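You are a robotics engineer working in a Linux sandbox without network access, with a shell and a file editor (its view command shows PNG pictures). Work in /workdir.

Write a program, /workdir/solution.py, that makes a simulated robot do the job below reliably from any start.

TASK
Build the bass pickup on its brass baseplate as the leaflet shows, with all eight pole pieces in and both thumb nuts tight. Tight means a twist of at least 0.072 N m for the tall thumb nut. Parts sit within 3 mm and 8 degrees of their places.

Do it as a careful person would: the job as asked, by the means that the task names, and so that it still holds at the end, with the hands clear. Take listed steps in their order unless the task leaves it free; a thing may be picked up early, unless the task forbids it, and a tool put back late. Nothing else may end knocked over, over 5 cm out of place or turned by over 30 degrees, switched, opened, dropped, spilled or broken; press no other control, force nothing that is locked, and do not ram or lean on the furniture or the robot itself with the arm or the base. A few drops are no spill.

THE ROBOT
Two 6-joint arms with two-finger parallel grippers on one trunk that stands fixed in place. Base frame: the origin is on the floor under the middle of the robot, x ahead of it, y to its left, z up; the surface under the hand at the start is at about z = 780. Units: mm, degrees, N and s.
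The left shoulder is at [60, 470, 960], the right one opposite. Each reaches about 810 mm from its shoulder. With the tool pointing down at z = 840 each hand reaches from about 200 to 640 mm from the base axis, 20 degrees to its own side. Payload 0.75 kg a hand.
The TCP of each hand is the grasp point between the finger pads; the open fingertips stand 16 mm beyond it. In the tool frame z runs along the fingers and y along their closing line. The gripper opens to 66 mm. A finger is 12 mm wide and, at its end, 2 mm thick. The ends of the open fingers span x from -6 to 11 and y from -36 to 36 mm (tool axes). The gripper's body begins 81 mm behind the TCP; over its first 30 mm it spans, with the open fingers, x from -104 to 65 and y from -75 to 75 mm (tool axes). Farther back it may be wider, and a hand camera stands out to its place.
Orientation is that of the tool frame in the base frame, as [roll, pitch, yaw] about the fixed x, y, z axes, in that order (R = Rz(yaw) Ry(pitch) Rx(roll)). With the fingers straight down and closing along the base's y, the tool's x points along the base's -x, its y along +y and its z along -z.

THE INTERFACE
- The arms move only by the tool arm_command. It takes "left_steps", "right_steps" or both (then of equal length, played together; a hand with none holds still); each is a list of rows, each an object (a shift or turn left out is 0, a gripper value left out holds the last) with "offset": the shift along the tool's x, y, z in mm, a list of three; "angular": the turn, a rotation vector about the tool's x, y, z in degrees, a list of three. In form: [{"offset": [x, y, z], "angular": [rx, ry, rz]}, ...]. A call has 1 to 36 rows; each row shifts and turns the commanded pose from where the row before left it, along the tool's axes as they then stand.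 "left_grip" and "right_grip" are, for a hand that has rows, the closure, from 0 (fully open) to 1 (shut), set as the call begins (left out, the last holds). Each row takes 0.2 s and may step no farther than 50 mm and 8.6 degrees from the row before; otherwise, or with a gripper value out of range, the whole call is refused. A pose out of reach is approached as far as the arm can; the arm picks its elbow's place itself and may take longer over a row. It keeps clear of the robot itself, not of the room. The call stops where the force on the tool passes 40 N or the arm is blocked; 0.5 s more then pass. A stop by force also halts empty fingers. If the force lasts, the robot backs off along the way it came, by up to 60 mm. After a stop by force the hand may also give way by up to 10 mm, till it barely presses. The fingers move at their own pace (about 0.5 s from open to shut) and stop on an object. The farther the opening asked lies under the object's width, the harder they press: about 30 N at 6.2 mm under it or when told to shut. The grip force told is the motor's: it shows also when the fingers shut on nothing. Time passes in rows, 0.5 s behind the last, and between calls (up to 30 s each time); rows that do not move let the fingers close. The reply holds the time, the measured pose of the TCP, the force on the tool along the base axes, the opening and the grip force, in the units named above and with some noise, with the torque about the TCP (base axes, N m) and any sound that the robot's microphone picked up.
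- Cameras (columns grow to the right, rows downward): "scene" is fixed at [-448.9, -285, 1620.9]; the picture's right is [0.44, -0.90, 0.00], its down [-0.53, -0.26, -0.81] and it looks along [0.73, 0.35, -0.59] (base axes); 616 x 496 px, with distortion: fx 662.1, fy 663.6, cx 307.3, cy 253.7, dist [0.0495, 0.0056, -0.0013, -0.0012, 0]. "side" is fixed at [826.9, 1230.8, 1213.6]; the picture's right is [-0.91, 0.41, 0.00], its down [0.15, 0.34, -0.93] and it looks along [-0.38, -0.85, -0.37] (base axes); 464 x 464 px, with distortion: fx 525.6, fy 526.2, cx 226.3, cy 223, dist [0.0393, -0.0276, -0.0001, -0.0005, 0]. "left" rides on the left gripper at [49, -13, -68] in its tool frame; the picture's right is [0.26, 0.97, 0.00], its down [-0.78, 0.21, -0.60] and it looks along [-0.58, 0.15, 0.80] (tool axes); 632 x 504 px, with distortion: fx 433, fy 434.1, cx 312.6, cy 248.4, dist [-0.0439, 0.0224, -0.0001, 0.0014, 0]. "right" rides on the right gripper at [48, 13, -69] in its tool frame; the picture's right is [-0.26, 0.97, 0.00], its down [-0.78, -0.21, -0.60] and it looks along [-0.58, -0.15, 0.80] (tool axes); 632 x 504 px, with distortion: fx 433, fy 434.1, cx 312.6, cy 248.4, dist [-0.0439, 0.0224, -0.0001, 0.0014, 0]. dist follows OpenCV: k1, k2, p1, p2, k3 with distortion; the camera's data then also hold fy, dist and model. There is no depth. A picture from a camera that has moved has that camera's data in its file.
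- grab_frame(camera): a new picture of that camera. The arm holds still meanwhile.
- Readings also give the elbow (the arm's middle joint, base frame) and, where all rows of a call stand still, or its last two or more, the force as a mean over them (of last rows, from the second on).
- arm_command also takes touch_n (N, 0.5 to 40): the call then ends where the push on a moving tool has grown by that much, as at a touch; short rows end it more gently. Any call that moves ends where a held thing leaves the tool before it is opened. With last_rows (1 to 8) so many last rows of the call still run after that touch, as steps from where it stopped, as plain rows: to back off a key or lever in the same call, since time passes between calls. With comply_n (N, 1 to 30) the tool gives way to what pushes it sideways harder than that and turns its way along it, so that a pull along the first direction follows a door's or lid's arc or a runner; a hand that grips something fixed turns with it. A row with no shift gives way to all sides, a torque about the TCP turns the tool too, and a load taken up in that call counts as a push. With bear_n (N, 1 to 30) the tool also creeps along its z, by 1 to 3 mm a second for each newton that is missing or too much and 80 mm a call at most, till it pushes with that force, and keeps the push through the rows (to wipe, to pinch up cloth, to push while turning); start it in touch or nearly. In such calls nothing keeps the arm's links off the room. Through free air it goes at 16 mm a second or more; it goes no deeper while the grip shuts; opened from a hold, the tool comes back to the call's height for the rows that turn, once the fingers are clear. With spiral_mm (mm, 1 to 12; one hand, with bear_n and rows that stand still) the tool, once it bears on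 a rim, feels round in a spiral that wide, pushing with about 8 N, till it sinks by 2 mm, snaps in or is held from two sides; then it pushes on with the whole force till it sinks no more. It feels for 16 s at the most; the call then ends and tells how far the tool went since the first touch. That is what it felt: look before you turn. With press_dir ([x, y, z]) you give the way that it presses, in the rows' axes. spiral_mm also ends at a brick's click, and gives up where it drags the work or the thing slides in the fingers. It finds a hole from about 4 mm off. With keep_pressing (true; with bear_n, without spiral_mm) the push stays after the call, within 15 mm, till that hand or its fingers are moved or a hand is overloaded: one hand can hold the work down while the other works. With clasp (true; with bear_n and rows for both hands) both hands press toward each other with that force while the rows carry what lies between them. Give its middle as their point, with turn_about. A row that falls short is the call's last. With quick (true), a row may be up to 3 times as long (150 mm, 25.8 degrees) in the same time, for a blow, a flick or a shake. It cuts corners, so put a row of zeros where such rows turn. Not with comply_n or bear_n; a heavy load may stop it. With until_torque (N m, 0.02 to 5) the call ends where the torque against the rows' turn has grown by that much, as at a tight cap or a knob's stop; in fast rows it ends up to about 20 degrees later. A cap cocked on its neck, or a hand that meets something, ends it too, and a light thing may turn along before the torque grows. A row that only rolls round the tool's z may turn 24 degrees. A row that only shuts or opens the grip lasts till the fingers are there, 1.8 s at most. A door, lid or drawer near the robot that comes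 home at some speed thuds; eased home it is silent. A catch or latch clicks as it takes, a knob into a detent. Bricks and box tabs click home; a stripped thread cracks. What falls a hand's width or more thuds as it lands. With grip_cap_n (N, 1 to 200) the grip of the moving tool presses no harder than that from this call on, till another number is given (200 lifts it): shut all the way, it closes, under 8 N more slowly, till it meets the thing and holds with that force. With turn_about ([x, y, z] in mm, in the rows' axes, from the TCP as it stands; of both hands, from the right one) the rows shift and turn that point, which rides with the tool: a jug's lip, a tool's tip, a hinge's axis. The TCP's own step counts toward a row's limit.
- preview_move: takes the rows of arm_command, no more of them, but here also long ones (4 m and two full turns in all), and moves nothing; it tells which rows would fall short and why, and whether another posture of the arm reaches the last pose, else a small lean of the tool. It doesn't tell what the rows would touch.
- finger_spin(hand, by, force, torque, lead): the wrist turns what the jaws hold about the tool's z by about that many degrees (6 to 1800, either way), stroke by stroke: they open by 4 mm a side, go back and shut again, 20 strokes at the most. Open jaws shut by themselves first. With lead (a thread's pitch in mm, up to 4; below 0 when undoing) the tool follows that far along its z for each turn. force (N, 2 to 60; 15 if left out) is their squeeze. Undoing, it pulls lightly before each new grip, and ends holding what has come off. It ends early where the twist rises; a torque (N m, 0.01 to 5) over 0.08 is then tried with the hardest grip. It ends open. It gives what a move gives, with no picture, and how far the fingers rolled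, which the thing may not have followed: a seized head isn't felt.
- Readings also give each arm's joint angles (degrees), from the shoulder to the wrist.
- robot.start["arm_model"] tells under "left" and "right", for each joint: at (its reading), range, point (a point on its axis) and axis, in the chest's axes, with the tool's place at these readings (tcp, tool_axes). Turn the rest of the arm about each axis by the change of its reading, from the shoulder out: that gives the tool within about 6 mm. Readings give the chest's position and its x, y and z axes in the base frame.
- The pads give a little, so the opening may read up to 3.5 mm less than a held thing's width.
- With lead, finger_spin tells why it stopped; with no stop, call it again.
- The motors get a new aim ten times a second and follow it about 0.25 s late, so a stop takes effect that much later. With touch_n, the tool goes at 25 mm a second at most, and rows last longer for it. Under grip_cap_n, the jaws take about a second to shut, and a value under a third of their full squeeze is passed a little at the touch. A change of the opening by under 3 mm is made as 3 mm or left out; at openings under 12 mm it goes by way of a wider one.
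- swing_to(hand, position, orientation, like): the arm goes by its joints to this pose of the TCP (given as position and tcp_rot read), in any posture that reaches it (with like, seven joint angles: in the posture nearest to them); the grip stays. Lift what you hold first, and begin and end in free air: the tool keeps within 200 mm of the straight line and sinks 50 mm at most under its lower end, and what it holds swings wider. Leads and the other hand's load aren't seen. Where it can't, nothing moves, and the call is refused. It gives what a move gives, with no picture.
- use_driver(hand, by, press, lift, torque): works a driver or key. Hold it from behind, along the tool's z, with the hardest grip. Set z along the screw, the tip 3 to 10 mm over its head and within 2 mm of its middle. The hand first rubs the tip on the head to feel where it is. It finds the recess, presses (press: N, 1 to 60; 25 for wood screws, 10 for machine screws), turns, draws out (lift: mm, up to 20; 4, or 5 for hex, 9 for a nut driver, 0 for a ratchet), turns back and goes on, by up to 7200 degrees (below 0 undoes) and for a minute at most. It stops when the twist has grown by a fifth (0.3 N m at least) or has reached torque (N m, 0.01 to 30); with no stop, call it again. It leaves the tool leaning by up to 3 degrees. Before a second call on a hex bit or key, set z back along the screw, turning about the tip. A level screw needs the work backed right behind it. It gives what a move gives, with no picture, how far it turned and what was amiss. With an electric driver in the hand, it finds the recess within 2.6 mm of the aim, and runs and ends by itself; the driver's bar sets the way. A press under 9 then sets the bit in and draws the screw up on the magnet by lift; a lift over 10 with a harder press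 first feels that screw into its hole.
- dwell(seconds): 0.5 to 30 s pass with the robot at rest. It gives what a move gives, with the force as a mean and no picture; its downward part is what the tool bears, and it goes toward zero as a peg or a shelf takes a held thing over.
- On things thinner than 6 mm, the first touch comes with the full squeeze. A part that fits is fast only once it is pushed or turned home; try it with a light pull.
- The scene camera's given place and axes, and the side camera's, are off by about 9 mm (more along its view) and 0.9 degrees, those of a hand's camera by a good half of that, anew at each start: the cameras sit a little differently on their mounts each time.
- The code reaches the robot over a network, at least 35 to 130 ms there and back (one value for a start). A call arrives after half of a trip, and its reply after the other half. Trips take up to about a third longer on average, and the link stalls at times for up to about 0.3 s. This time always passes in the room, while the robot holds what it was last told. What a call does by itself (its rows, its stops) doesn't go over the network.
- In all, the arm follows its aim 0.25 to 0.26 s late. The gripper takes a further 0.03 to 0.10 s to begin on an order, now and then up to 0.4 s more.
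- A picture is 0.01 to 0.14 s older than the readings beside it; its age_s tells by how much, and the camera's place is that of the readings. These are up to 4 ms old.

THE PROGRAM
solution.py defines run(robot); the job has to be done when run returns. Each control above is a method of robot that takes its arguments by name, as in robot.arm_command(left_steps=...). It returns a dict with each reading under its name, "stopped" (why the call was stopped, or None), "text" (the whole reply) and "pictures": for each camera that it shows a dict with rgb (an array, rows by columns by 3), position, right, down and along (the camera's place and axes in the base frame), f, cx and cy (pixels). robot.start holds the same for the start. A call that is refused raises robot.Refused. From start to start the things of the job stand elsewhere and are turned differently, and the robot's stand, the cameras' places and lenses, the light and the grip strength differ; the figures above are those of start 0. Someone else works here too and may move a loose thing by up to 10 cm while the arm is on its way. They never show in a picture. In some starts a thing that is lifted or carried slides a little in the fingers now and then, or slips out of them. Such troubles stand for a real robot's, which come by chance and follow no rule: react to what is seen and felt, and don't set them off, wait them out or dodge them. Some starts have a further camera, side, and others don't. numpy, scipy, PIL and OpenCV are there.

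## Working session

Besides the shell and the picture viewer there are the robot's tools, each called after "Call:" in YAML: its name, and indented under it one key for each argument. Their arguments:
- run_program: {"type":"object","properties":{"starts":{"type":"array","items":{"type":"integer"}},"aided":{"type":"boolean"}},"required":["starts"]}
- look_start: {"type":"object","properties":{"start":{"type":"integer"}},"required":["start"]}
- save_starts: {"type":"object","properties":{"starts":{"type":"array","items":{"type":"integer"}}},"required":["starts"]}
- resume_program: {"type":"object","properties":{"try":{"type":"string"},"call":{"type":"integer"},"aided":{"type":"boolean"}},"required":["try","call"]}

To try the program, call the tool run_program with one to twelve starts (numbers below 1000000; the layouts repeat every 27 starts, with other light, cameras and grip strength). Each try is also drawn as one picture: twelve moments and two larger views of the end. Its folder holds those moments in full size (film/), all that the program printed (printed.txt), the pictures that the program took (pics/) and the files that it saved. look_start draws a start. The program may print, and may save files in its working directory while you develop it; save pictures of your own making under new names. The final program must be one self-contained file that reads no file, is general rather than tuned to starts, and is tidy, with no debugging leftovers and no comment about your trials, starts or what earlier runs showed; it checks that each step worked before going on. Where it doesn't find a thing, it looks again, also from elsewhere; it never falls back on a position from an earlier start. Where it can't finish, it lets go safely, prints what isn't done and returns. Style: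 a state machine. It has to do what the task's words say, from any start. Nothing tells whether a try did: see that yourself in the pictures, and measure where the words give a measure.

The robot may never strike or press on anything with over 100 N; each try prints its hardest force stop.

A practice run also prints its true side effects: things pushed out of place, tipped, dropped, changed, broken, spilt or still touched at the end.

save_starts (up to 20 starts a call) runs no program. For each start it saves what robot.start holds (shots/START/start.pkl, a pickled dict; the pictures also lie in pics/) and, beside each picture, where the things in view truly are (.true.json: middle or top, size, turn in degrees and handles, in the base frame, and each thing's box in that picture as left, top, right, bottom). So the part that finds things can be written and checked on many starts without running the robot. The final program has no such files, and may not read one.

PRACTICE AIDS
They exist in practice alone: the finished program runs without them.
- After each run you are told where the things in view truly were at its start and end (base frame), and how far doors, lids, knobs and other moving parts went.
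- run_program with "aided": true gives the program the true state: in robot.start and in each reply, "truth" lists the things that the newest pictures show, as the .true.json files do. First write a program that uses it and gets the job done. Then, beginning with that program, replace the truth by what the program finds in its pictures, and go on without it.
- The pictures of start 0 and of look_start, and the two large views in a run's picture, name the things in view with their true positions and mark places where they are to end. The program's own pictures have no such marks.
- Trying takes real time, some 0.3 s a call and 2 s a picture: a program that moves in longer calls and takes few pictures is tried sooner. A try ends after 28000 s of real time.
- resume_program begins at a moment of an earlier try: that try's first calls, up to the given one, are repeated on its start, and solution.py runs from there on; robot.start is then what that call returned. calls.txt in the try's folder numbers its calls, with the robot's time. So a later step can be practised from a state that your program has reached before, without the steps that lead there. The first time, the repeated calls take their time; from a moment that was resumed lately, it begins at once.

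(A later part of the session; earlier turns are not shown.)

```bash
cd /workdir; cat dev/dbg.py; cat dev/x6.py; cat dev/d5.py; cat dev/load.py; cat dev/f.sh; cat dev/h2.py; cat dev/d2.py
```

```text
# ---- dev overlay
import pickle, time, traceback, base64, zlib, io
np.set_printoptions(suppress=True, linewidth=220, precision=2)
LOG, TEXT, CALLS, T0, NOW = [], [], [0], time.time(), [0.0]
STARTS = {(384.5, 402.7, 1034.2): 0, (378.2, 174.0, 998.7): 1, (350.3, 408.3, 1103.3): 2, (335.7, 108.7, 998.5): 3, (364.7, 328.1, 1092.6): 4, (324.1, 264.6, 1128.6): 5, (322.2, 144.9, 1061.2): 6, (353.6, 363.4, 1064.6): 7, (273.5, 93.0, 1068.0): 8, (340.4, 92.3, 998.2): 9, (369.9, 193.3, 1027.2): 10, (369.8, 192.9, 998.6): 11, (325.0, 262.9, 1124.5): 12, (322.1, 145.0, 1037.5): 13, (345.3, 360.6, 1105.2): 14, (332.9, 346.5, 1104.3): 15, (260.5, 126.4, 1096.5): 16, (333.5, 115.8, 1024.0): 17, (316.3, 371.0, 1071.1): 18, (328.1, 131.0, 1047.3): 19, (308.6, 324.4, 1125.9): 20, (325.8, 135.7, 998.8): 21, (270.8, 101.2, 1075.1): 22, (332.8, 118.7, 1038.8): 23, (276.9, 84.1, 1080.5): 24, (395.6, 290.2, 1080.4): 25, (340.4, 241.7, 1067.8): 26, (367.2, 464.7, 1025.6): 27, (262.8, 120.3, 1071.3): 28, (360.5, 420.3, 1045.3): 29, (343.3, 79.2, 997.9): 30, (334.5, 250.0, 1079.1): 31, (413.6, 329.3, 1035.9): 32, (322.1, 144.5, 998.6): 33, (384.5, 372.3, 1073.9): 34, (339.6, 94.4, 997.6): 35, (326.0, 135.6, 998.8): 36, (322.0, 145.2, 998.8): 37, (324.7, 138.5, 998.5): 38, (414.2, 355.7, 1077.4): 39}
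def which(robot): return min(STARTS.items(), key=lambda kv: np.linalg.norm(np.array(kv[0]) - robot.start["left_position"]))[1]
class Counted:
    def __init__(self, robot): self._r, self.start, self.Refused = robot, robot.start, robot.Refused
    def __getattr__(self, name):
        def call(**kw):
            r = getattr(self._r, name)(**kw); CALLS[0] += 1; NOW[0] = r.get("time_s", NOW[0])
            if r.get("truth") and name == "grab_frame": LOG.append(("truth", CALLS[0], r["truth"]))
            if name not in ("arm_command", "grab_frame", "swing_to") or r.get("stopped") or "sound" in r.get("text", "") or set(kw) & {"bear_n", "until_torque", "touch_n"}:
                say(name, {k: v for k, v in kw.items() if "steps" not in k}, "->", " | ".join(l for l in r["text"].splitlines() if not l.startswith(("left_", "right_", "chest", "time_s", "truth")))[:500])
            return r
        return call
def say(*a):
    TEXT.append(f"[{CALLS[0]}] {NOW[0]:.0f}s " + " ".join(map(str, a)))
def slim(view):
    return dict(call=view.call, hand=view.arm.hand, T=view.T, mount=view.mount, q=view.q, gap=view.gap, focal=view.focal, centre=view.centre, lens=view.lens)
def force(arm):
    r, h = arm.reply, arm.hand
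    return f"F{np.array(r[h + '_wrist_force'])} gap {arm.gap} g {r[h + '_grip_force']}"
def note(what, *a):
    if what == "view":
        v = a[0]; v.call, v.gap = CALLS[0], v.arm.gap
        LOG.append(("view", CALLS[0], slim(v)))
        say(f"view {v.arm.hand} ok={a[1]} share={getattr(v,'share',-1):.2f} trim={difference(v.arm.cameras(v.q, v.arm.errors), v.T)}")
    elif what == "sent":
        arm = a[0]; LOG.append(("sent", CALLS[0], arm.hand, arm.aim, arm.q, arm.tool(), arm.gap, arm.reply[arm.hand + "_wrist_force"]))
    elif what == "move":
        arm, q, ways, pace = a; say(f"  move pace {pace} miss {difference(arm.tool(), arm.tool(q))}")
    elif what == "keep":
        LOG.append((a[0], CALLS[0]) + a[1:])
    elif what == "held":
        name, before, fit, arm = a; LOG.append(("held", CALLS[0], name, before, fit.T))
        say("held", name, difference(shift(*PINCH), fit.T @ inverse(before) @ shift(*PINCH)), f"{fit.share:.2f}/{fit.seen}", force(arm))
    elif what == "seen":
        part, fit = a; LOG.append(("seen", CALLS[0], part.kind.name, part.T, fit.T))
        say("seen", part.kind.name, part.centre, difference(part.T, fit.T), f"{fit.share:.2f}/{fit.seen}")
    elif what == "miss":
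        say(a[0], a[1], force(a[2]))
    elif what in ("candidate", "states"):
        pass
    else:
        say(what, *a)
def freeze(x):
    """Plain data for a job."""
    if isinstance(x, Counted): return ("@robot",)
    if isinstance(x, Kind): return ("@kind", ORDER.index(x))
    if isinstance(x, np.ndarray): return ("@image", x.shape) if x.size > 200000 else x.copy()
    if isinstance(x, dict): return ("@dict", [(freeze(k), freeze(v)) for k, v in x.items() if k not in ("truth", "pictures", "arm_model")])
    if isinstance(x, (list, tuple)): return ("@list", [freeze(v) for v in x], isinstance(x, tuple))
    if type(x).__name__ in ("Arm", "Part", "View", "Hull", "Grip", "Transfer", "Fit", "Job"):
        if id(x) in MEMO: return ("@ref", id(x))
        MEMO[id(x)] = x; return ("@obj", id(x), type(x).__name__, freeze(vars(x)))
    if callable(x): return ("@none",)
    return copy.deepcopy(x)
def thaw(x, robot):
    if not isinstance(x, tuple): return x
    if x[0] == "@robot": return robot
    if x[0] == "@none": return None
    if x[0] == "@kind": return ORDER[x[1]]
    if x[0] == "@image": return np.zeros(x[1], np.uint8)
    if x[0] == "@dict": return {thaw(k, robot): thaw(v, robot) for k, v in x[1]}
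    if x[0] == "@list": return (tuple if x[2] else list)([thaw(v, robot) for v in x[1]])
    if x[0] == "@ref": return MEMO[x[1]]
    o = MEMO[x[1]] = object.__new__(globals()[x[2]]); vars(o).update(thaw(x[3], robot)); return o
MEMO, SNAPS, RESUME = {}, {}, None
def snapshot(job, state):
    MEMO.clear(); SNAPS[CALLS[0], state.__name__] = zlib.compress(pickle.dumps(freeze(job)))
def begin(robot):
    if RESUME is None:
        job = Job(robot); return job, job.survey
    CALLS[0] = RESUME[0]; MEMO.clear(); job = thaw(pickle.loads(zlib.decompress(base64.b64decode(RESUME[2]))), robot)
    return job, getattr(job, RESUME[1])
def step(job, state):
    name = state.__name__; t = job.transfer
    say("==", name, *((t.part.kind.name, t.arm.hand, "seat", t.seat, "lean %.0f/%.0f" % (angle(t.take.tool[:3, 2], -Z), angle(t.put.tool[:3, 2], -Z)), "open %.1f/%.1f drop %.1f" % (t.take.opening, t.put.opening, t.put.drop)) if name == "approach" else ()))
    snapshot(job, state); return state()
def run(robot):
    try:
        experiment(Counted(robot))
    except Exception:
        print(traceback.format_exc()[-900:]); say(traceback.format_exc())
    pickle.dump(LOG, open("log.pkl", "wb")); pickle.dump(SNAPS, open("snaps.pkl", "wb")); open("log.txt", "w").write("\n".join(TEXT) + "\n")
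    print("calls", CALLS[0], "t %.0f" % NOW[0], "cpu %.0f" % time.process_time(), "wall %.0f" % (time.time() - T0))
def experiment(robot):
    s = which(robot); job, state = begin(robot)
    full = s in (5, 11, 12, 13, 18)
    def wrong(kind):
        size = {COIL: 1.8, POLE: 2.2, COVER: 1.5 * full}.get(kind, 0); a = job.rng.uniform(0, 360); say("WRONG", turn(Z, a) @ X * size); return turn(Z, a) @ X * size
    job.wrong = wrong
    def choose():
        for kind in (ORDER if full else (COVER, NUT)):
            if sum(p.kind is kind and p.seat is not None for p in job.parts) < (3 if kind is POLE else len(kind.seats)):
                job.transfer = plan(kind, job.parts, job.room, job.arms, job.arm)
                if job.transfer is None: say("no plan", kind.name); continue
                return job.approach
    def nuts():
        t = [t for t in LOG[::-1] if t[0] == "truth"][0][2]
        return [(np.array(x["centre"]) - job.arm.origin, x["yaw"], x["tilt"]) for x in t if "nut" in x["name"] and abs(x["centre"][0] - job.arm.origin[0]) < 15]
    def screw():
        arm = job.arm; job.measure_held(); say("nuts", nuts(), "height %.1f" % job.height())
        if job.height() > 10 and s % 2: arm.feel(2, 5); job.look(); say("nuts", nuts(), "height %.1f" % job.height())
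        part = job.transfer.part; part.T, part.seat, job.held = job.transfer.target, job.transfer.seat, None
        for k in range(7):
            arm.spin(by=(90, 180, 360, 720, 1080, 1800, 1800)[k], lead=0.8, torque=0.11, **({} if s % 3 else dict(force=25)))
            said = arm.reply["text"]
            job.look(); say("nuts", nuts(), "pinch", carry(arm.tool(), PINCH[None])[0], "q6 %.0f" % arm.q[5], force(arm))
            if k > 1 and ("twist" in said or "tight" in said) and "no stop" not in said: break
        arm.glide(np.outer([3, 10, 22, 36, HOVER], -arm.tool()[:3, 2]))
        return job.inspect
    job.choose, job.screw = choose, screw
    while state:
        state = step(job, state)
exec(open('dev/load.py').read())
KIND={k.name:k for k in ORDER}
def note(w,*a):
    if w=='seated': print('   seated best %.2f/%d first %.2f/%d'%(a[1].share,a[1].seen,a[2].share,a[2].seen), difference(a[0].T,a[1].T).round(1),end='')
for run in sys.argv[1:]:
    L=getlog(run); V={e[1]:e[2] for e in L if e[0]=='view'}; TR={e[1]:e[2] for e in L if e[0]=='truth'}; O,_=things(int(run.split('start')[1])); seated=[]
    for e in L:
        if e[0]!='seen': continue
        k=KIND[e[2]]; v=getview(run,V[e[1]]); p=Part(k,e[3]); t0=time.time()
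        tr=min([np.array(t['centre'])-O for t in TR[e[1]] if t['name'].split()[-1]==k.name.split()[-1]] or [np.zeros(3)],key=lambda c:np.linalg.norm(c-p.centre))
        if abs(p.centre[0])<12 and abs(p.centre[1])<65:
            if k is NUT: p.T=shift(z=THREAD)@p.T
            print(e[1],k.name,'truth',(tr-p.centre).round(),end=''); p.seat=0; fit_seated([v],p,seated)
            if k is POLE:
                for dy in (-19,19):
                    q=Part(k,shift(y=dy)@p.T)
                    if abs(q.T[1,3])<30 and all(np.linalg.norm(s.centre-q.centre)>3 for s in seated): print('\n      absent',end=''); fit_seated([v],q,seated+[p])
            if k is not NUT: p.T=e[4]; seated.append(p)
            print()
        elif k.round:
            f=find_parts([v],{k:1},around(p.centre,15),seated,[p])
            print(e[1],k.name,'truth',(tr-p.centre).round(),*( [(f[0].centre-p.centre).round(1),'ang %.0f'%angle(f[0].T[:3,2],p.T[:3,2]),'%.2f/%d'%(f[0].fit.share,f[0].fit.seen)] if f else ['NONE']),'%.1fs'%(time.time()-t0))
import sys,pickle,json,time,glob,os
sys.path[:0]=['/workdir','/workdir/dev']
for f in sorted(glob.glob('/workdir/src/*.py')): exec(compile(open(f).read(),f,'exec'))
from mont import mont
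from truth import things
np.set_printoptions(suppress=True,linewidth=220,precision=2)
def note(*a): pass
import functools
@functools.lru_cache(None)
def getlog(run): return pickle.load(open(f'/workdir/runs/{run}/log.pkl','rb'))
@functools.lru_cache(None)
def picfiles(run):
    fs=sorted(glob.glob(f"/workdir/runs/{run}/pics/*.png"),key=lambda f:int(os.path.basename(f).split('_')[0]))
    return dict(zip([e[1] for e in getlog(run) if e[0]=='view'][::-1],fs[::-1]))
def getview(run,d):
    f=picfiles(run)[d['call']]
    v=View(dict(rgb=cv2.imread(f)[...,::-1],f=d['focal'][0],fy=d['focal'][1],cx=d['centre'][0],cy=d['centre'][1],dist=d['lens'],right=d['T'][:3,0],down=d['T'][:3,1],along=d['T'][:3,2],position=d['T'][:3,3]))
    v.mount,v.fingers,v.q,v.gap,v.call=d['mount'],finger_hulls(d['gap']),d['q'],d['gap'],d['call']; return v
def draw(v,items,scale=1,crop=None,exact=True):
    o,size=np.zeros(2),np.array(v.rgb.shape[1::-1])
    if crop is not None: o=v.project(np.array(crop[0],float))-crop[1]; size=np.array([2*crop[1]]*2)
    im=cv2.warpAffine(np.ascontiguousarray(v.rgb[...,::-1]),np.c_[np.eye(2)*scale,-o*scale],tuple((size*scale).astype(int)),flags=cv2.INTER_CUBIC)
    for k,(s,T) in enumerate(items):
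        for u in v.trace(s,T,exact=exact).pixels: cv2.circle(im,tuple(((u-o)*scale).round().astype(int)),0 if scale<2 else 1,(0,0,255) if s is BENCH else (0,255,0),-1)
    return im
#!/bin/bash
grep -v " view \| move pace\|== \(choose\|take\|carry\|put\|release\|inspect\)\|plan 1\|WRONG" $1 | sed 's/left joints allow[^|]*|//; s/right joints allow[^|]*|//; s/array//g; s/  */ /g' | cut -c1-${2:-330}
exec(open('dev/load.py').read())
KIND={k.name:k for k in ORDER}
ims=[]
for a in sys.argv[1:]:
    run,cs=a.split(':'); run=run.replace('s','_start')
    V={e[1]:e[2] for e in getlog(run) if e[0]=='view'}; H={e[1]:e for e in getlog(run) if e[0] in('held','seen')}
    for c in map(int,cs.split(',')):
        v=getview(run,V[c]); e=H[c]; k=KIND[e[2].replace(' slid','')]
        T=v.T@inverse(v.mount)@e[4] if e[0]=='held' else e[4]
        r=int(1.5*k.radius*v.focal[0]/v.depth(k.centre(T)))+4
        ims+=[draw(v,[],150/r,(k.centre(T),r))[:298,:298],draw(v,[(k.shape,T)],150/r,(k.centre(T),r))[:298,:298]]
mont(ims,6,'v/a.png',298)
exec(open('dev/load.py').read())
NAMES={'magnet':'bar magnet','coil':'pickup coil','pole piece':'pole piece','cover':'pickup cover','thumb nut':'tall thumb nut'}
V='-v' in sys.argv
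for run in [a for a in sys.argv[1:] if a[0]!='-']:
    s=int(run.split('start')[1]); O,th=things(s if s<40 else s%27)
    C=[]
    def note(w,*a):
        if w=='candidate': C.append(a)
        elif V: print(w,*a)
    views=[getview(run,d) for d in [e for e in getlog(run) if e[0]=='survey'][0][2]]
    t=time.process_time(); P=find_parts(views,{k:len(k.seats) for k in ORDER},ZONE,[]); print('==',run,len(views),'views',len(P),'parts, cpu %.1f'%(time.process_time()-t))
    def near(name,c):
        t=min([t for t in th if t['name']==NAMES[name]],key=lambda t:np.linalg.norm(t['centre']-O-c)); return t,c-(t['centre']-O)
    for k in ORDER:
        ds=[near(k.name,p.centre)[1] for p in P if p.kind is k]
        good=[];bad=[]
        for name,c,ax,seen,share,g,steel in C:
            free=True; tag='%.2f/%d'%(share,seen)+('g%.2f/%d'%(g,steel) if k.round else '')
            if name!=k.name: continue
            t,d=near(name,c); took=any(np.allclose(p.centre,c) for p in P); tilt=angle(ax,Z)
            terr=abs(tilt-t['tilt']) if k in (NUT,COVER) else min(abs(tilt-t['tilt']),abs(180-tilt-t['tilt']))
            ok=np.linalg.norm(d)<2.5 and terr<6
            if took and ok: good.append(tag)
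            elif took: print('   WRONG',name,c,d,'tilt %.0f vs %d'%(tilt,t['tilt']),tag)
            elif not ok: bad.append(tag+('*' if np.linalg.norm(d)<20 else ''))
            if V: print('      ',name,c,d,'tilt %.0f/%d'%(tilt,t['tilt']),tag,took)
        print('  ',k.name,'max %.1f'%np.abs(ds).max(),'MISSING' if len(good)<len(k.seats) else '',*good,'| rivals',*bad[:4])
```

```bash
cd /workdir; export OPENBLAS_NUM_THREADS=1; ls runs | grep 013; timeout 500 python dev/d5.py 013_start5 013_start11 013_start12 013_start13 2>&1 | cut -c1-200
```

```text
013_start1
013_start11
013_start12
013_start13
013_start14
013_start15
013_start16
013_start18
013_start3
013_start4
013_start5
013_start7
63 magnet truth [-0.  0. -0.]   seated best 0.83/127 first 0.83/127 [-0.5 -0.3  0.2 -0.2 -0.1 -0. ]
94 magnet truth [-2.  1. -0.]   seated best 0.97/73 first 0.97/73 [-1.1  0.5 -0.2 -0.  -0.  -0.3]
129 coil truth [-0.  0. -0.]   seated best 0.92/169 first 0.92/169 [-0.4 -0.5  0.6 -0.3 -0.2 -0.1]
167 coil truth [-0.  0. -0.]   seated best 0.95/185 first 0.95/185 [ 0.1 -0.9  0.1 -0.7 -0.3 -0.1]
169 pole piece truth [-0.  0. -0.] [ 0.2  0.1 -0. ] ang 0 0.76/76 0.2s
200 pole piece truth [-0.  0.  0.]   seated best 0.69/48 first 0.69/48 [ 0.1  0.3 -0.1 -0.3  0.1 -0. ]
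      absent   seated best 0.24/46 first 0.24/46 [-0.2  0.2 -1.4 -0.2 -0.2  0. ]
202 pole piece truth [-0.  0. -0.] [ 0.1 -0.1 -0. ] ang 0 0.77/75 0.2s
239 pole piece truth [0. 0. 0.]   seated best 0.73/48 first 0.73/48 [ 0.3  0.3  0.5 -0.3  0.2  0. ]
      absent   seated best 0.19/48 first 0.19/48 [-0.2 -0.  -0.6  0.1 -0.1 -0. ]
242 pole piece truth [-0.  0. -0.] [ 0.1  0.1 -0. ] ang 0 0.65/75 0.2s
279 pole piece truth [ 0. -0.  0.]   seated best 0.73/52 first 0.54/50 [ 0.1  0.3  2.9 -0.3  0.4  0. ]
      absent   seated best 0.60/48 first 0.60/48 [-0.5  0.6 -0.5 -0.3 -0.5 -0. ]
318 cover truth [2. 1. 0.]   seated best 0.79/188 first 0.79/188 [ 1.7  1.1  0.7  0.  -0.1 -0. ]
321 thumb nut truth [ 3.  1. -1.] [ 3.2  1.6 -0.6] ang 1 0.84/97 0.3s
350 thumb nut truth [ 1. -1.  0.] [ 1.3  1.6 -0. ] ang 0 0.69/102 0.3s
352 thumb nut truth [-0. -3. -0.] [-0.3 -4.   0. ] ang 0 0.88/82 0.2s
398 thumb nut truth [-1.  5.  0.]   seated best 0.32/76 first 0.32/76 [-0.1 -0.   0.2  0.2  0.  -0. ]
58 magnet truth [ 0.  0. -0.]   seated best 0.93/112 first 0.93/112 [ 0.4  0.1 -0.3 -0.2 -0.1 -0.3]
97 magnet truth [-0.  0. -0.]   seated best 0.96/105 first 0.97/91 [-0.5 -0.2  3.9 -1.9 -7.3  0.1]
130 coil truth [-0.  1. -0.]   seated best 0.91/179 first 0.91/179 [ 0.   0.1  0.2 -0.8 -0.2 -0.2]
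161 coil truth [-0. -1. -0.]   seated best 0.94/186 first 0.94/186 [ 0.1 -1.1  0.2 -0.7 -0.4 -0.2]
164 pole piece truth [-0. -0. -0.] [ 0.2 -0.1 -0. ] ang 0 0.80/75 0.2s
190 pole piece truth [0. 0. 0.]   seated best 0.72/50 first 0.72/50 [ 0.2  0.3  0.6 -0.1  0.   0. ]
      absent   seated best 0.78/9 first 0.46/13 [ 0.   0.1 12.6  0.1 -0.  -0. ]
192 pole piece truth [ 0.  0. -0.] [ 0.2 -0.1 -0. ] ang 0 0.80/76 0.2s
249 pole piece truth [ 0. -0.  0.]   seated best 0.68/50 first 0.68/50 [ 0.   0.   0.9  0.1 -0.2  0. ]
      absent   seated best 0.50/12 first 0.50/12 [ 0.1  0.1  0.  -0.   0.  -0. ]
252 pole piece truth [-0.  0. -0.] [-0.   0.5 -0. ] ang 0 0.75/75 0.2s
286 pole piece truth [ 0. -0.  0.]   seated best 0.65/52 first 0.56/50 [-0.2 -0.2  2.5  0.2 -0.  -0. ]
      absent   seated best 1.00/6 first 0.00/0 [-0.1 -0.3 13.  -0.1  0.1 -0. ]
312 cover truth [1. 0. 0.]   seated best 0.83/211 first 0.83/211 [ 0.8  0.2  0.3  0.1 -0.2 -0.2]
314 thumb nut truth [-0. -0. -1.] [0. 0. 0.] ang 1 0.85/99 0.3s
342 thumb nut truth [1. 1. 0.] [ 23.5 -19.   -2.5] ang 90 0.52/86 0.3s
344 thumb nut truth [-2.  2. -0.] [-2.1  2.4 -0.1] ang 0 0.85/84 0.2s
380 thumb nut truth [2. 2. 0.]   seated best 0.92/84 first 0.92/84 [ 0.2  0.2  0.2 -0.3  0.3  0. ]
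384 thumb nut truth [-0. -2. -1.] [-0.3 -1.2 -0.6] ang 0 0.78/129 0.3s
405 thumb nut truth [ 0.  0. -1.] [-0.6  0.1 -0. ] ang 0 0.74/129 0.3s
407 thumb nut truth [ 1. -0. -1.] [ 0.9 -0.2 -0. ] ang 0 0.75/97 0.3s
431 thumb nut truth [ 0. -1.  0.] [ 0.5 -0.4  0.2] ang 0 0.93/97 0.3s
433 thumb nut truth [-1. -1. -0.] [-0.2 -0.6  0. ] ang 0 0.93/82 0.2s
476 thumb nut truth [ 21.  -5. -10.]   seated best 0.26/78 first 0.26/78 [ 0.3  0.1  0.  -0.  -0.1  0. ]
73 magnet truth [-0.  0. -0.]   seated best 0.76/136 first 0.70/137 [-1.4  1.4  5.1  5.  -1.6  1. ]
99 magnet truth [-0.  0. -0.]   seated best 0.96/92 first 0.96/92 [-0.1 -0.1  0.2 -0.3 -0.   0.2]
139 coil truth [-0. -1. -0.]   seated best 0.94/181 first 0.94/181 [-0.  -0.9  0.7 -0.4 -0.5 -0.2]
174 coil truth [-0. -1. -0.]   seated best 0.94/139 first 0.91/116 [-0.5 -1.4 -0.2 -2.   0.6 -0.1]
177 pole piece truth [0. 0. 0.] [-0.   0.1 -0. ] ang 0 0.61/76 0.2s
202 pole piece truth [0. 0. 0.] [-0.4 -0.6 -0. ] ang 1 0.60/70 0.2s
204 pole piece truth [0. 1. 0.] [-0.8  0.2  0. ] ang 1 0.81/75 0.2s
253 pole piece truth [-0. -0.  0.]   seated best 0.69/48 first 0.69/48 [-0.2  0.2  0.2 -0.  -0.1  0. ]
      absent   seated best 0.21/48 first 0.21/48 [-0.3  0.2 -0.8 -0.1 -0.2  0. ]
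297 cover truth [1. 0. 0.]   seated best 0.89/235 first 0.89/235 [ 1.3  0.4  0.7 -0.  -0.2 -0.3]
300 thumb nut truth [ 0. -0. -1.] [-0.7 -0.3 -0. ] ang 0 0.93/84 0.2s
321 thumb nut truth [0. 1. 0.] [0.2 0.8 0. ] ang 0 0.74/82 0.2s
323 thumb nut truth [-0.  0.  0.] NONE 0.2s
376 thumb nut truth [18. -5. -8.]   seated best 0.23/84 first 0.23/84 [-0.   0.1  0.6 -0.3 -0.  -0. ]
380 thumb nut truth [-2. -3. -1.] [-1.8 -2.9 -0.6] ang 3 0.62/125 0.2s
401 thumb nut truth [ 0.  0. -1.] [-0.3 -0.1 -0.6] ang 2 0.74/126 0.3s
404 thumb nut truth [ 0. -0. -1.] [-0.3 -0.1 -0.5] ang 1 0.84/97 0.3s
431 thumb nut truth [4. 4. 0.] [ 3.3  6.6 -0. ] ang 0 0.73/73 1.8s
435 thumb nut truth [3. 0. 0.] [ 3.3 -0.7  0. ] ang 0 0.83/82 0.2s
482 thumb nut truth [-98.  72. -11.]   seated best 0.19/79 first 0.19/79 [-0.   0.3 -1.   0.2 -0.   0. ]
69 magnet truth [ 2. -1.  2.]   seated best 0.81/100 first 0.41/103 [-0.7  0.9  7.5  2.7 10.6 -0.2]
101 magnet truth [ 0. -1. -0.]   seated best 0.96/96 first 0.64/100 [ 0.9 -0.7  2.8 -0.9 -4.9  0.1]
136 coil truth [-0.  0. -0.]   seated best 0.84/192 first 0.84/192 [ 0.  -0.5  0.5 -0.6  0.  -0.5]
173 coil truth [-0. -1. -0.]   seated best 0.93/172 first 0.93/172 [-0.  -0.1  0.4  0.7  0.1  0.1]
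176 pole piece truth [ 0.  0. -0.] [ 0.2  0.5 -0. ] ang 0 0.87/75 0.1s
233 pole piece truth [2. 0. 0.]   seated best 0.77/52 first 0.50/50 [ 0.1 -0.2  3.2  0.1  0.3 -0. ]
      absent   seated best 0.52/46 first 0.52/46 [-0.3 -0.4 -1.6  0.3 -0.2  0. ]
      absent   seated best 0.53/19 first 0.19/26 [ 0.4 -0.3 13.1 -0.2 -0.2 -0. ]
236 pole piece truth [-0.  0. -0.] [ 0.1  0.7 -0. ] ang 0 0.83/75 0.1s
265 pole piece truth [ 0. -0.  0.]   seated best 0.72/50 first 0.72/50 [ 0.5 -0.4  0.9  0.2  0.4  0. ]
      absent   seated best 0.37/46 first 0.37/46 [-0.1 -0.4 -1.1  0.2 -0.1  0. ]
268 pole piece truth [ 0.  0. -0.] [ 0.2  0.6 -0. ] ang 0 0.89/75 0.1s
295 pole piece truth [ 0. -2.  0.]   seated best 0.62/48 first 0.62/48 [ 0.5 -0.4  0.2  0.2  0.2 -0. ]
      absent   seated best 0.43/46 first 0.43/46 [-0.1 -0.6 -1.8  0.3 -0.2  0. ]
      absent   seated best 0.58/19 first 0.43/23 [ 0.1 -0.1  8.2  0.1  0.1 -0. ]
338 cover truth [1. 2. 0.]   seated best 0.80/203 first 0.80/203 [ 1.   1.2  0.9  0.2 -0.2 -0. ]
341 thumb nut truth [-1. -3. -1.] [-1.  -3.  -0.7] ang 0 0.89/98 0.2s
369 thumb nut truth [0. 1. 0.] [-7.8  1.  -2.5] ang 90 0.57/77 0.2s
371 thumb nut truth [ 1.  0. -0.] [ 1. -0.  0.] ang 0 0.69/84 0.2s
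406 thumb nut truth [ 7.  8. -2.]   seated best 0.29/82 first 0.23/82 [-0.2 -0.1  1.7 -0.3 -0.1 -0. ]
409 thumb nut truth [-0. -0. -1.] [-0.  -0.1 -0. ] ang 1 0.94/100 0.2s
437 thumb nut truth [1. 1. 0.] [-3.5  3.3  0.1] ang 0 0.74/102 0.3s
439 thumb nut truth [ 4. -2. -0.] [ 5.3 -2.  -0.1] ang 0 0.86/84 0.2s
```

```bash
cd /workdir; export OPENBLAS_NUM_THREADS=1; python dev/h2.py 013s5:200,279 013s11:190,286,342 013s12:73,253,323 013s13:69,101,233,369; sed -n '/^\[6[0-9]\]/p' runs/013_start13/log.txt | cut -c1-200
```

```text
[60] 122s down 10.2 [ -1.45   0.31 -10.15   0.11   0.15   0.16] F[-1.7  2.7  1.6] gap 10.9 g 31.6
[61] 123s down 3.8 [-2.54  0.98 -3.75  0.3   0.29  0.06] F[ 0.1 -0.2  2.4] gap 10.9 g 32.5
[62] 124s down 2.2 [-2.83  1.44 -2.15  0.44  0.39  0.1 ] F[ 3.8 -4.4  8.6] gap 10.9 g 32.4
[63] 125s down 2.3 [-2.87  1.45 -2.26  0.46  0.41  0.1 ] F[ 0.7 -1.2  9.8] gap 10.9 g 31.5
[64] 126s down 2.2 [-3.05  1.67 -2.18  0.52  0.47  0.19] F[ 1.3  0.2 11.7] gap 10.9 g 31.7
[65] 142s arm_command {'bear_n': 6, 'spiral_mm': 2, 'press_dir': [0.149, -0.031, 0.988]} -> left joints allow a turn about the tool's z of: [130.0, -210.0] | the left tool went since the first touch: 
[65] 142s felt 1.5 [-3.33  1.89 -1.51  0.79  0.13  1.15] F[-5.1  4.9 10.2] gap 10.9 g 32.0
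[66] 142s view left ok=True share=1.00 trim=[-0.17 -0.    0.12 -0.    0.01 -0.01]
[66] 142s == release
[68] 146s == inspect
[69] 146s view left ok=True share=0.92 trim=[ 0.12 -0.    0.17  0.04  0.02  0.  ]
[69] 146s seen magnet [-11.5   0.  798.5] [ 0.21  0.62  0.02 -0.    0.    1.6 ] 0.29/102
[69] 146s == choose
[69] 146s plan 1 4.6
[69] 146s == approach magnet left seat 1 lean 8/8 open 24.0/19.0 drop 0.0
```

View /workdir/v/a.png

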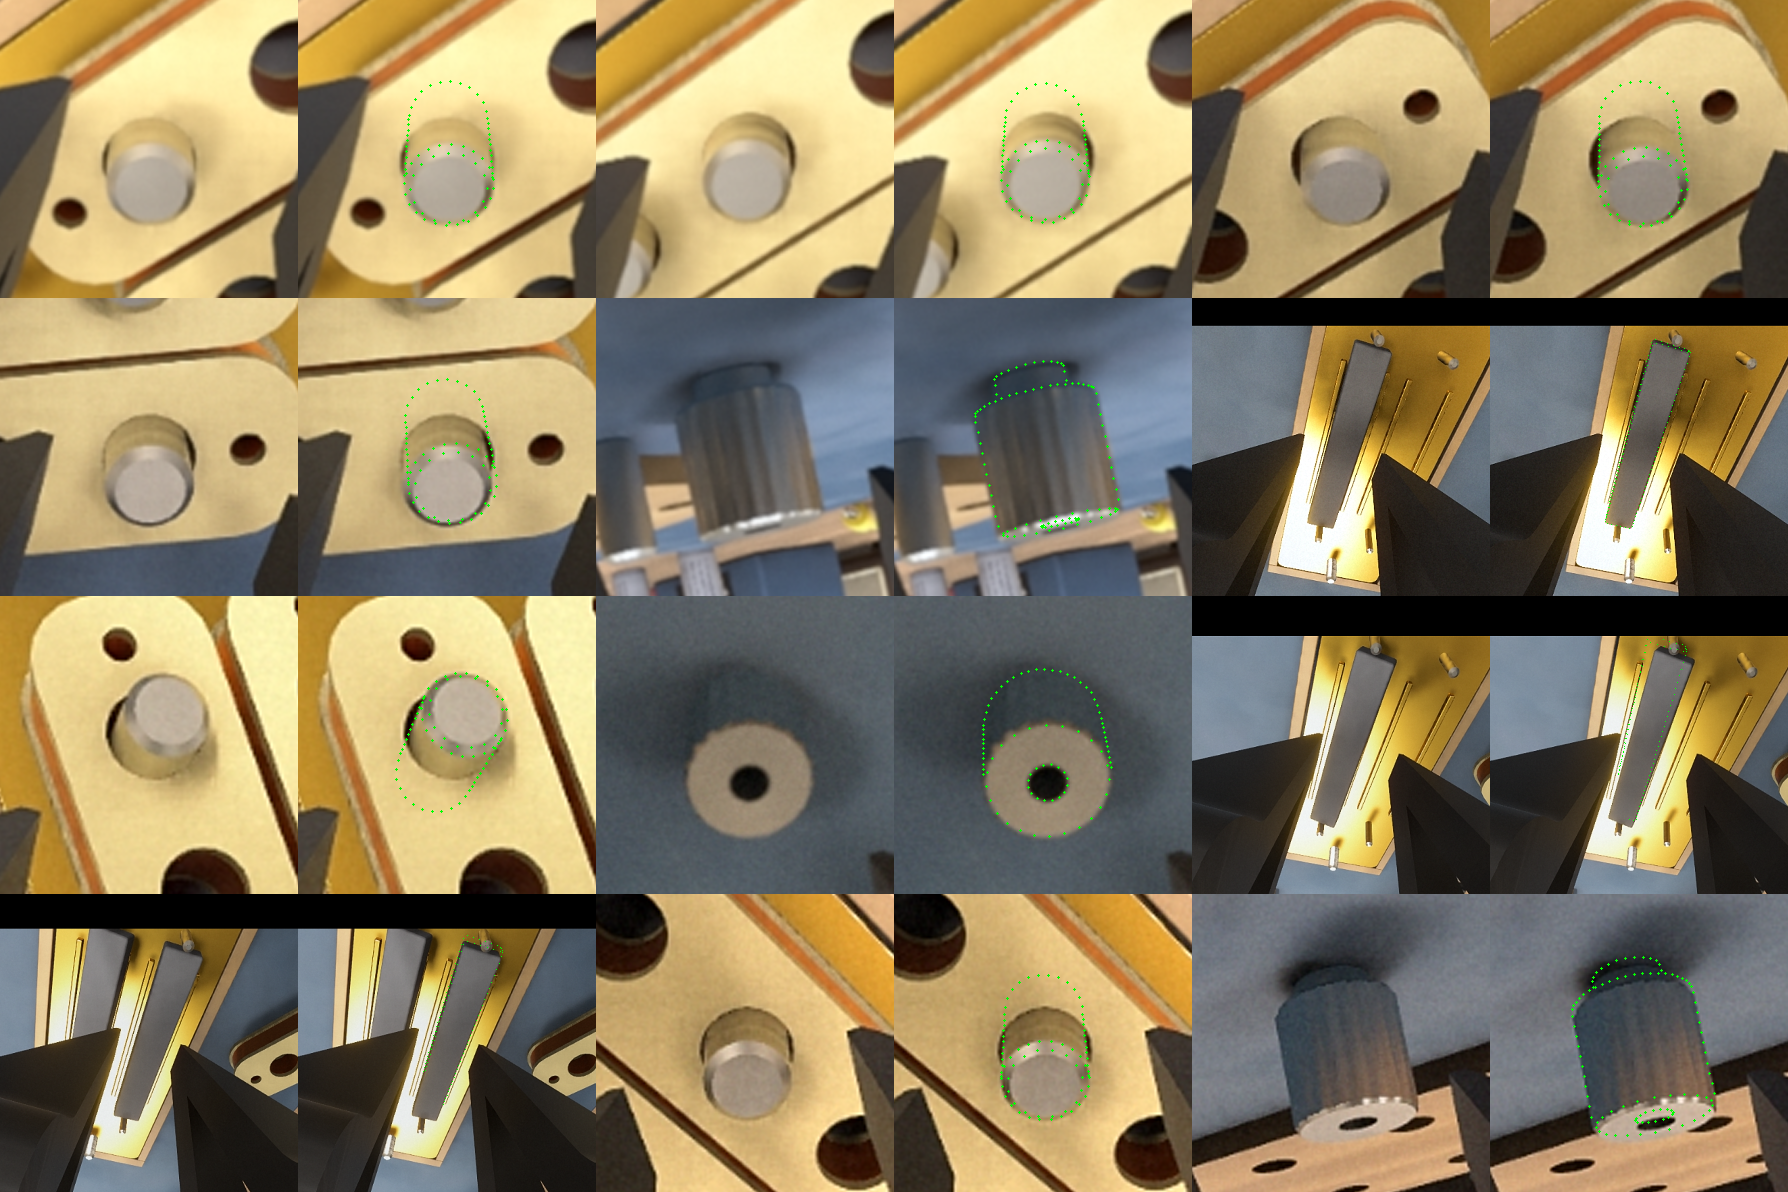

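```bash
cd /workdir; for s in 5 11 12 13 18; do echo "== $s"; grep -h "down \|== approach\|WRONG\|felt\|settled\|home" runs/013_start$s/log.txt | sed 's/  */ /g; s/F\[.*//' | cut -c1-110 | head -42; done
```

```text
== 5
[30] 62s == approach magnet left seat 0 lean 0/0 open 24.0/24.0 drop 0.0
[37] 96s home [0.47 0.11 0.57] [0.19 0.12 0.03] 0.58
[45] 104s WRONG [-0. 0. 0.]
[49] 109s home [-0.75 0.43 0.77] [-0.12 -0.42 0.19] 0.94
[53] 114s home [-0.17 0.27 0.01] [ 0.16 0.36 -0.05] 0.29
[54] 114s down 11.5 [ 0.87 -0.6 -11.45 0.17 0.4 -0.02] 
[55] 116s down 8.8 [ 0.61 -0.27 -8.79 0.17 0.39 -0.02] 
[56] 117s down 2.7 [ 0.93 -0.91 -2.74 0.12 0.36 0.05] 
[57] 118s down 2.6 [ 0.75 -0.89 -2.63 0.2 0.4 0.02] 
[58] 119s down 1.2 [-0.21 0.07 -1.24 0.4 0.59 0.13] 
[59] 120s down 1.2 [-0.2 0.14 -1.25 0.4 0.59 0.13] 
[63] 123s == approach magnet left seat 1 lean 0/0 open 24.0/19.0 drop 0.0
[69] 130s home [ 0.27 -0.21 0.26] [0.08 0.13 0.34] 0.33
[77] 139s WRONG [ 0. -0. 0.]
[81] 144s home [ 0.08 -0.62 -0.64] [-0.13 -0.11 -0.04] 0.9
[85] 148s home [-0.37 0.27 0.01] [ 0.2 -0.13 0.09] 0.3
[86] 149s down 8.2 [ 0.11 -0.26 -8.21 0.19 -0.15 0.13] 
[87] 150s down 1.9 [-0.33 0.09 -1.9 0.21 -0.15 0.09] 
[88] 151s down 1.8 [-0.5 0.15 -1.79 0.24 -0.09 0.1 ] 
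[89] 152s down 1.8 [-0.66 0.27 -1.75 0.27 -0.08 0.08] 
[90] 154s down 1.7 [-0.71 0.38 -1.74 0.5 0.14 0.1 ] 
[94] 156s == approach coil left seat 0 lean 16/16 open 34.0/34.0 drop 0.0
[100] 166s home [-1.71 0.01 3.1 ] [-0.49 -0.88 0.08] 3.1
[104] 171s home [-0.03 0.61 0.44] [ 0.34 0.54 -0.03] 0.75
[112] 182s WRONG [1.71 0.57 0. ]
[116] 187s home [-0.44 0.24 1.82] [-0.16 -0.71 -0.1 ] 1.89
[120] 192s home [-1.1 0.03 0.46] [-0.02 0.33 -0.08] 0.5
[121] 193s down 7.3 [-2.27 0.34 -7.31 0.32 0.5 -0.05] 
[122] 194s down 7.3 [-2.79 0.91 -7.3 0.55 0.54 -0.17] 
[124] 201s felt 0.3 [ 0.81 0.66 -0.27 0.92 0.93 -0. ] 
[129] 204s == approach coil left seat 1 lean 16/16 open 34.0/34.0 drop 4.5
[136] 214s home [ 0.58 -0.08 0.57] [-0. -0.01 0.15] 0.57
[144] 224s WRONG [0.56 1.71 0. ]
[148] 229s home [-0.19 0.36 -0.9 ] [-0.07 -0.13 0.08] 1.0
[152] 234s home [-0.99 -0.14 -2.41] [-0.4 -0.35 -0.18] 2.5
[156] 239s home [-0.28 -0.53 -0.83] [ 0.02 -0.32 0.53] 1.34
[160] 244s home [-0.68 -0.84 -0.59] [ 0.44 0.2 -0.65] 1.46
[161] 245s down 5.2 [ 0.35 0.35 -5.22 0.77 0.52 -0.33] 
[162] 246s down 4.8 [-0.06 0.61 -4.78 0.86 0.72 0.12] 
[163] 247s down 4.7 [ 0.01 0.82 -4.67 0.89 0.81 0.22] 
[167] 250s == approach pole piece left seat 0 lean 0/0 open 21.5/21.5 drop 1.5
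[173] 261s home [ 0.1 -0.57 -0.14] [ 0. -0.29 0.05] 0.59
== 11
[28] 61s == approach magnet left seat 0 lean 0/0 open 24.0/24.0 drop 0.0
[35] 89s home [-0.25 -0.26 -0.43] [-0.03 0.12 0.3 ] 0.5
[43] 97s WRONG [-0. -0. 0.]
[47] 101s home [-2.75 0.57 1.57] [-0.19 -0.56 0.18] 1.73
[51] 106s home [ 0.58 -0.11 -0.17] [-0.09 0.31 0.17] 0.26
[52] 107s down 9.1 [-0.05 -0.09 -9.08 -0.16 0.23 0.24] 
[53] 108s down 3.4 [-0.18 0.12 -3.43 -0.06 0.32 0.27] 
[54] 109s down 0.6 [-0.16 -0.11 -0.6 -0.07 0.3 0.22] 
[58] 112s == approach magnet left seat 1 lean 8/8 open 24.0/19.0 drop 0.0
[64] 118s home [ 0.03 0.44 -0.61] [ 0.05 0.03 -0.03] 0.75
[72] 126s WRONG [ 0. -0. 0.]
[76] 130s home [-2.5 -0.24 -2.19] [-0.37 -0.5 0.19] 2.25
[80] 135s home [-1.74 -0.56 -1.93] [-0.44 -0.2 0.07] 2.03
[84] 140s home [-1.67 -0.36 -1.73] [ 0.14 -0.12 -0.04] 1.78
[88] 144s home [-0.16 -0.61 -1.2 ] [0.31 0.46 0.2 ] 1.41
[89] 145s down 10.8 [ 0.2 0.31 -10.77 0.44 0.57 0.11] 
[90] 146s down 8.7 [ 0.42 0.24 -8.73 0.46 0.63 0.11] 
[91] 147s down 3.4 [ 0.73 0.79 -3.42 0.59 0.66 0.04] 
[92] 148s down 2.0 [ 0.59 1.29 -2.04 0.71 0.76 0.08] 
[93] 149s down 1.9 [ 0.53 1.65 -1.93 0.81 0.76 0.06] 
[97] 152s == approach coil left seat 0 lean 0/0 open 34.0/34.0 drop 0.0
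[103] 159s home [-0.44 -0.11 -0.47] [-0.15 0.03 0.15] 0.49
[111] 167s WRONG [-1.73 -0.51 0. ]
[115] 172s home [ 0.64 -0.25 1.33] [-0.28 -0.04 -0.01] 1.36
[119] 176s home [-1.92 -0.2 2.04] [-0.21 -0.49 0.08] 2.08
[123] 180s home [-0.42 0.13 0.77] [-0.18 0.05 -0.04] 0.8
[124] 181s down 4.3 [ 0.5 0.34 -4.27 -0.08 0.13 -0.03] 
[125] 182s down 3.3 [ 0.11 0.7 -3.34 -0.02 0.22 -0.02] 
[126] 183s down 0.5 [ 0.06 0.69 -0.48 -0.07 0.17 0.03] 
[130] 186s == approach coil left seat 1 lean 8/8 open 34.0/34.0 drop 4.5
[136] 193s home [ 0.07 -0.62 0.15] [0.26 0.19 0.22] 0.64
[144] 201s WRONG [-1.73 -0.48 0. ]
[148] 205s home [-0.01 0.41 -1.29] [-0.27 -0.27 -0.06] 1.37
[152] 209s home [-0.82 -0.23 -0.06] [-0.38 -0.33 -0.24] 0.39
[153] 210s down 7.3 [ 1.46 0.9 -7.29 -0.36 -0.3 -0.25] 
[154] 211s down 7.3 [ 0.63 1.71 -7.27 -0.16 -0.1 -0.17] 
[156] 222s felt 4.8 [ 0.28 1.15 -4.77 1.09 1.26 -0.16] 
[161] 225s == approach pole piece left seat 3 lean 0/0 open 21.5/21.5 drop 1.5
[168] 235s home [-0.19 -0.5 -0.4 ] [-0.49 -0.36 0.19] 0.64
[176] 242s WRONG [0.85 2.03 0. ]
[180] 247s home [ 0.6 -0.15 -0.12] [ 0.11 -0.11 0.13] 0.19
[181] 248s down 9.7 [ 0.22 -0.77 -9.7 0.2 -0.03 0.28] 
== 12
[32] 58s == approach magnet left seat 0 lean 0/0 open 24.0/24.0 drop 0.0
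[39] 91s home [-0.17 -0.3 0.37] [ 0.06 -0.04 -0.09] 0.48
[47] 99s WRONG [-0. 0. 0.]
[51] 103s home [-0.51 1.02 1.5 ] [-0.27 -0.23 -0.07] 1.84
[55] 108s home [-1.1 -0.45 1.61] [-0.38 -0.3 -0.1 ] 1.68
[59] 112s home [ 0.08 -0.7 0.93] [ 0.29 0.23 -0.06] 1.16
[63] 116s home [-0.76 0.62 0.98] [-0.11 0.02 -0. ] 1.16
[64] 117s down 10.8 [ -0.11 -0.1 -10.76 0.1 0.23 -0.08] 
[65] 118s down 8.8 [ 0.48 -0.6 -8.84 -0.1 0.1 -0.02] 
[66] 119s down 3.3 [ 0.17 -0.11 -3.3 0.09 0.24 -0.03] 
[67] 120s down 1.2 [ 0.13 -0.25 -1.21 0.12 0.26 -0.03] 
[68] 121s down 1.2 [ 0.13 -0.25 -1.21 0.12 0.26 -0.03] 
[69] 122s down 1.2 [-0.34 0.26 -1.22 0.27 0.38 -0.04] 
[73] 125s == approach magnet left seat 1 lean 0/0 open 24.0/19.0 drop 0.0
[79] 132s home [-0.11 0.19 -0.65] [-0.12 -0. 0.08] 0.68
[87] 140s WRONG [0. 0. 0.]
[91] 144s home [ 0.29 -0.06 0.39] [-0.3 -0.09 0.27] 0.45
[92] 145s down 10.4 [ -0.44 0.79 -10.36 -0.25 -0.04 0.21] 
[93] 146s down 4.8 [-0.27 0.42 -4.79 -0.22 0.01 0.18] 
[94] 147s down 4.7 [-0.86 1.01 -4.67 -0.07 0.17 0.09] 
[95] 164s felt 1.4 [-0.55 0.28 -1.38 1.21 0.21 0.06] 
[99] 166s == approach coil left seat 0 lean 0/0 open 34.0/34.0 drop 0.0
[106] 174s home [-0.04 -0.1 -0.26] [ 0.01 -0.06 0.2 ] 0.28
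[114] 182s WRONG [-1.3 -1.25 0. ]
[118] 186s home [-0.78 -0.62 1.86] [-0.54 -0.5 -0.12] 1.99
[122] 191s home [-0.94 -0.19 1.86] [-0.37 0.01 0.2 ] 1.95
[126] 195s home [-1.23 -0.69 1.72] [ 0.2 -0.13 -0.25] 1.91
[130] 199s home [-1.29 0.27 0.83] [0.14 0.28 0.28] 1.04
[131] 200s down 4.5 [ 0.48 0.92 -4.51 0.26 0.39 0.28] 
[132] 201s down 3.0 [ 0.42 1.14 -2.98 0.36 0.49 0.29] 
[133] 202s down 1.0 [ 0.39 0.89 -1.03 0.37 0.5 0.28] 
[134] 203s down 0.6 [ 0.15 1.09 -0.63 0.46 0.55 0.27] 
[135] 204s down 0.5 [-0. 1.02 -0.53 0.52 0.6 0.26] 
[139] 207s == approach coil left seat 1 lean 8/8 open 26.0/34.0 drop 4.5
[145] 213s home [-0.29 -0.95 -0.14] [-0.03 -0.01 -0.19] 0.96
[153] 220s WRONG [-1.57 -0.87 0. ]
[157] 225s home [-0.12 0.73 0.01] [-0.05 -0.08 0. ] 0.73
[161] 229s home [2.83 1.61 0.46] [-0.27 0.12 -0.21] 1.81
[165] 234s home [-0.19 0.26 -0.25] [-0.31 -0.45 0.34] 0.45
[166] 234s down 6.1 [ 0.91 1.27 -6.08 -0.14 -0.36 0.1 ] 
[167] 235s down 5.6 [ 0.38 1.52 -5.64 -0.1 -0.28 0.11] 
[169] 252s felt 4.7 [-0.27 1.36 -4.74 0.56 0.31 -0.01] 
== 13
[30] 62s == approach magnet left seat 0 lean 8/8 open 24.0/24.0 drop 0.0
[38] 98s home [-0.43 -0.23 -0.58] [0.04 0.24 0.13] 0.62
[46] 107s WRONG [-0. 0. 0.]
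[50] 111s home [-2.1 -0.58 1.79] [-0.71 -0.47 0.19] 1.91
[54] 115s home [-2.58 -0.36 1.59] [ 0.12 0.07 -0.3 ] 1.66
[58] 120s home [ 0.07 -0.07 0.67] [-0.03 -0.04 -0.02] 0.68
[59] 121s down 12.5 [ -0.97 0.34 -12.54 0.13 0.12 0.09] 
[60] 122s down 10.2 [ -1.45 0.31 -10.15 0.11 0.15 0.16] 
[61] 123s down 3.8 [-2.54 0.98 -3.75 0.3 0.29 0.06] 
[62] 124s down 2.2 [-2.83 1.44 -2.15 0.44 0.39 0.1 ] 
[63] 125s down 2.3 [-2.87 1.45 -2.26 0.46 0.41 0.1 ] 
[64] 126s down 2.2 [-3.05 1.67 -2.18 0.52 0.47 0.19] 
[65] 142s felt 1.5 [-3.33 1.89 -1.51 0.79 0.13 1.15] 
[69] 146s == approach magnet left seat 1 lean 8/8 open 24.0/19.0 drop 0.0
[76] 153s home [-0.66 0.44 -0.9 ] [-0.31 -0.17 0.34] 1.0
[84] 161s WRONG [ 0. -0. 0.]
[88] 166s home [-2.88 -1.35 -1.26] [-0.27 -0.3 0.18] 1.91
[92] 170s home [-0.36 0.4 -0.01] [0.06 0.38 0.27] 0.48
[93] 171s down 9.0 [ 0.16 -0.36 -8.99 -0.14 0.21 0.23] 
[94] 172s down 3.8 [-0.31 0.03 -3.79 0.03 0.37 0.14] 
[95] 173s down 1.0 [-0.52 0.46 -0.98 0.19 0.51 0.12] 
[96] 174s down 0.9 [-0.59 0.44 -0.9 0.19 0.51 0.11] 
[97] 175s down 0.8 [-1.21 1.12 -0.81 0.38 0.68 0.09] 
[101] 179s == approach coil left seat 0 lean 8/8 open 34.0/34.0 drop 0.0
[107] 190s home [-0.14 -0.34 0.02] [-0.07 -0.31 0.03] 0.34
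[115] 200s WRONG [1.71 0.57 0. ]
[119] 205s home [-1.15 0.05 0.92] [-0.55 -0.26 0.26] 1.03
[123] 209s home [-0.27 -0.22 0.58] [-0.14 -0.25 -0.13] 0.65
[124] 210s down 7.9 [-1.97 -0.07 -7.89 0.12 -0.17 -0.01] 
[125] 211s down 7.8 [-2.65 0.59 -7.76 0.31 -0.09 -0.05] 
[127] 217s felt 2.7 [ 0.21 0.32 -2.75 1.36 0.56 0.01] 
[129] 218s down 2.7 [-0.01 0.38 -2.7 1.25 0.68 0.34] 
[130] 219s down 2.6 [-0.32 0.34 -2.6 1.31 0.71 0.37] 
[131] 220s down 2.6 [-0.32 0.47 -2.58 1.38 0.73 0.36] 
[132] 237s felt 0.2 [ 0.06 0.66 -0.18 3.07 1.18 0.86] 
[136] 241s == approach coil right seat 1 lean 16/16 open 34.0/34.0 drop 4.5
[144] 256s home [ 0.27 0.28 -0.62] [ 0.25 -0.14 -0.39] 0.68
[152] 264s WRONG [-0.86 1.58 0. ]
[156] 269s home [-4.44 1.25 1.05] [ 0.52 -0.33 0.11] 1.65
[160] 273s home [-1.3 -0.98 1.08] [-0.04 -0.17 -0.07] 1.51
[164] 278s home [-1.28 0. 0.33] [ 0.21 -0.18 -0.01] 0.33
[165] 278s down 8.2 [ 0.81 -1.46 -8.16 0.22 -0.11 -0.15] 
== 18
[31] 62s == approach magnet left seat 0 lean 0/0 open 24.0/24.0 drop 0.0
[38] 92s home [ 0.37 -0.6 -0.57] [-0.21 0.07 -0.16] 0.82
[46] 100s WRONG [-0. 0. 0.]
[50] 104s home [0.41 0.26 0.11] [-0.09 -0.11 -0.22] 0.35
[51] 105s down 10.4 [ 0.62 -0.58 -10.4 -0.09 -0.03 -0.18] 
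[52] 106s down 2.8 [ 0.68 -0.66 -2.76 -0.11 -0.07 -0.16] 
[53] 107s down 0.3 [ 0.23 -0.66 -0.26 -0.03 0.12 -0.14] 
[57] 110s == approach magnet left seat 1 lean 0/0 open 24.0/19.0 drop 0.0
[63] 117s home [ 0.17 -0.02 -0.75] [-0.24 -0.3 -0.18] 0.75
[71] 125s WRONG [ 0. -0. 0.]
[75] 129s home [-0.63 -0.15 0.08] [-0.14 -0.02 -0.2 ] 0.19
[76] 130s down 11.4 [ 0.79 -0.39 -11.37 -0.1 -0.04 -0.24] 
[77] 131s down 9.0 [ 0.94 -0.58 -9.04 -0.17 -0.09 -0.23] 
[78] 132s down 2.0 [ 0.67 -0.33 -2.02 -0.07 0.02 -0.25] 
[79] 133s down 0.7 [ 0.57 -0.81 -0.72 -0.12 -0.05 -0.28] 
[80] 134s down 0.6 [ 0.33 -0.63 -0.63 -0.09 0.02 -0.27] 
[81] 135s down 0.6 [ 0.06 -0.46 -0.57 -0.01 0.12 -0.27] 
[85] 138s == approach coil left seat 0 lean 0/0 open 34.0/34.0 drop 0.0
[91] 144s home [-0.67 0.5 -0.74] [-0.11 -0.04 -0.25] 0.89
```

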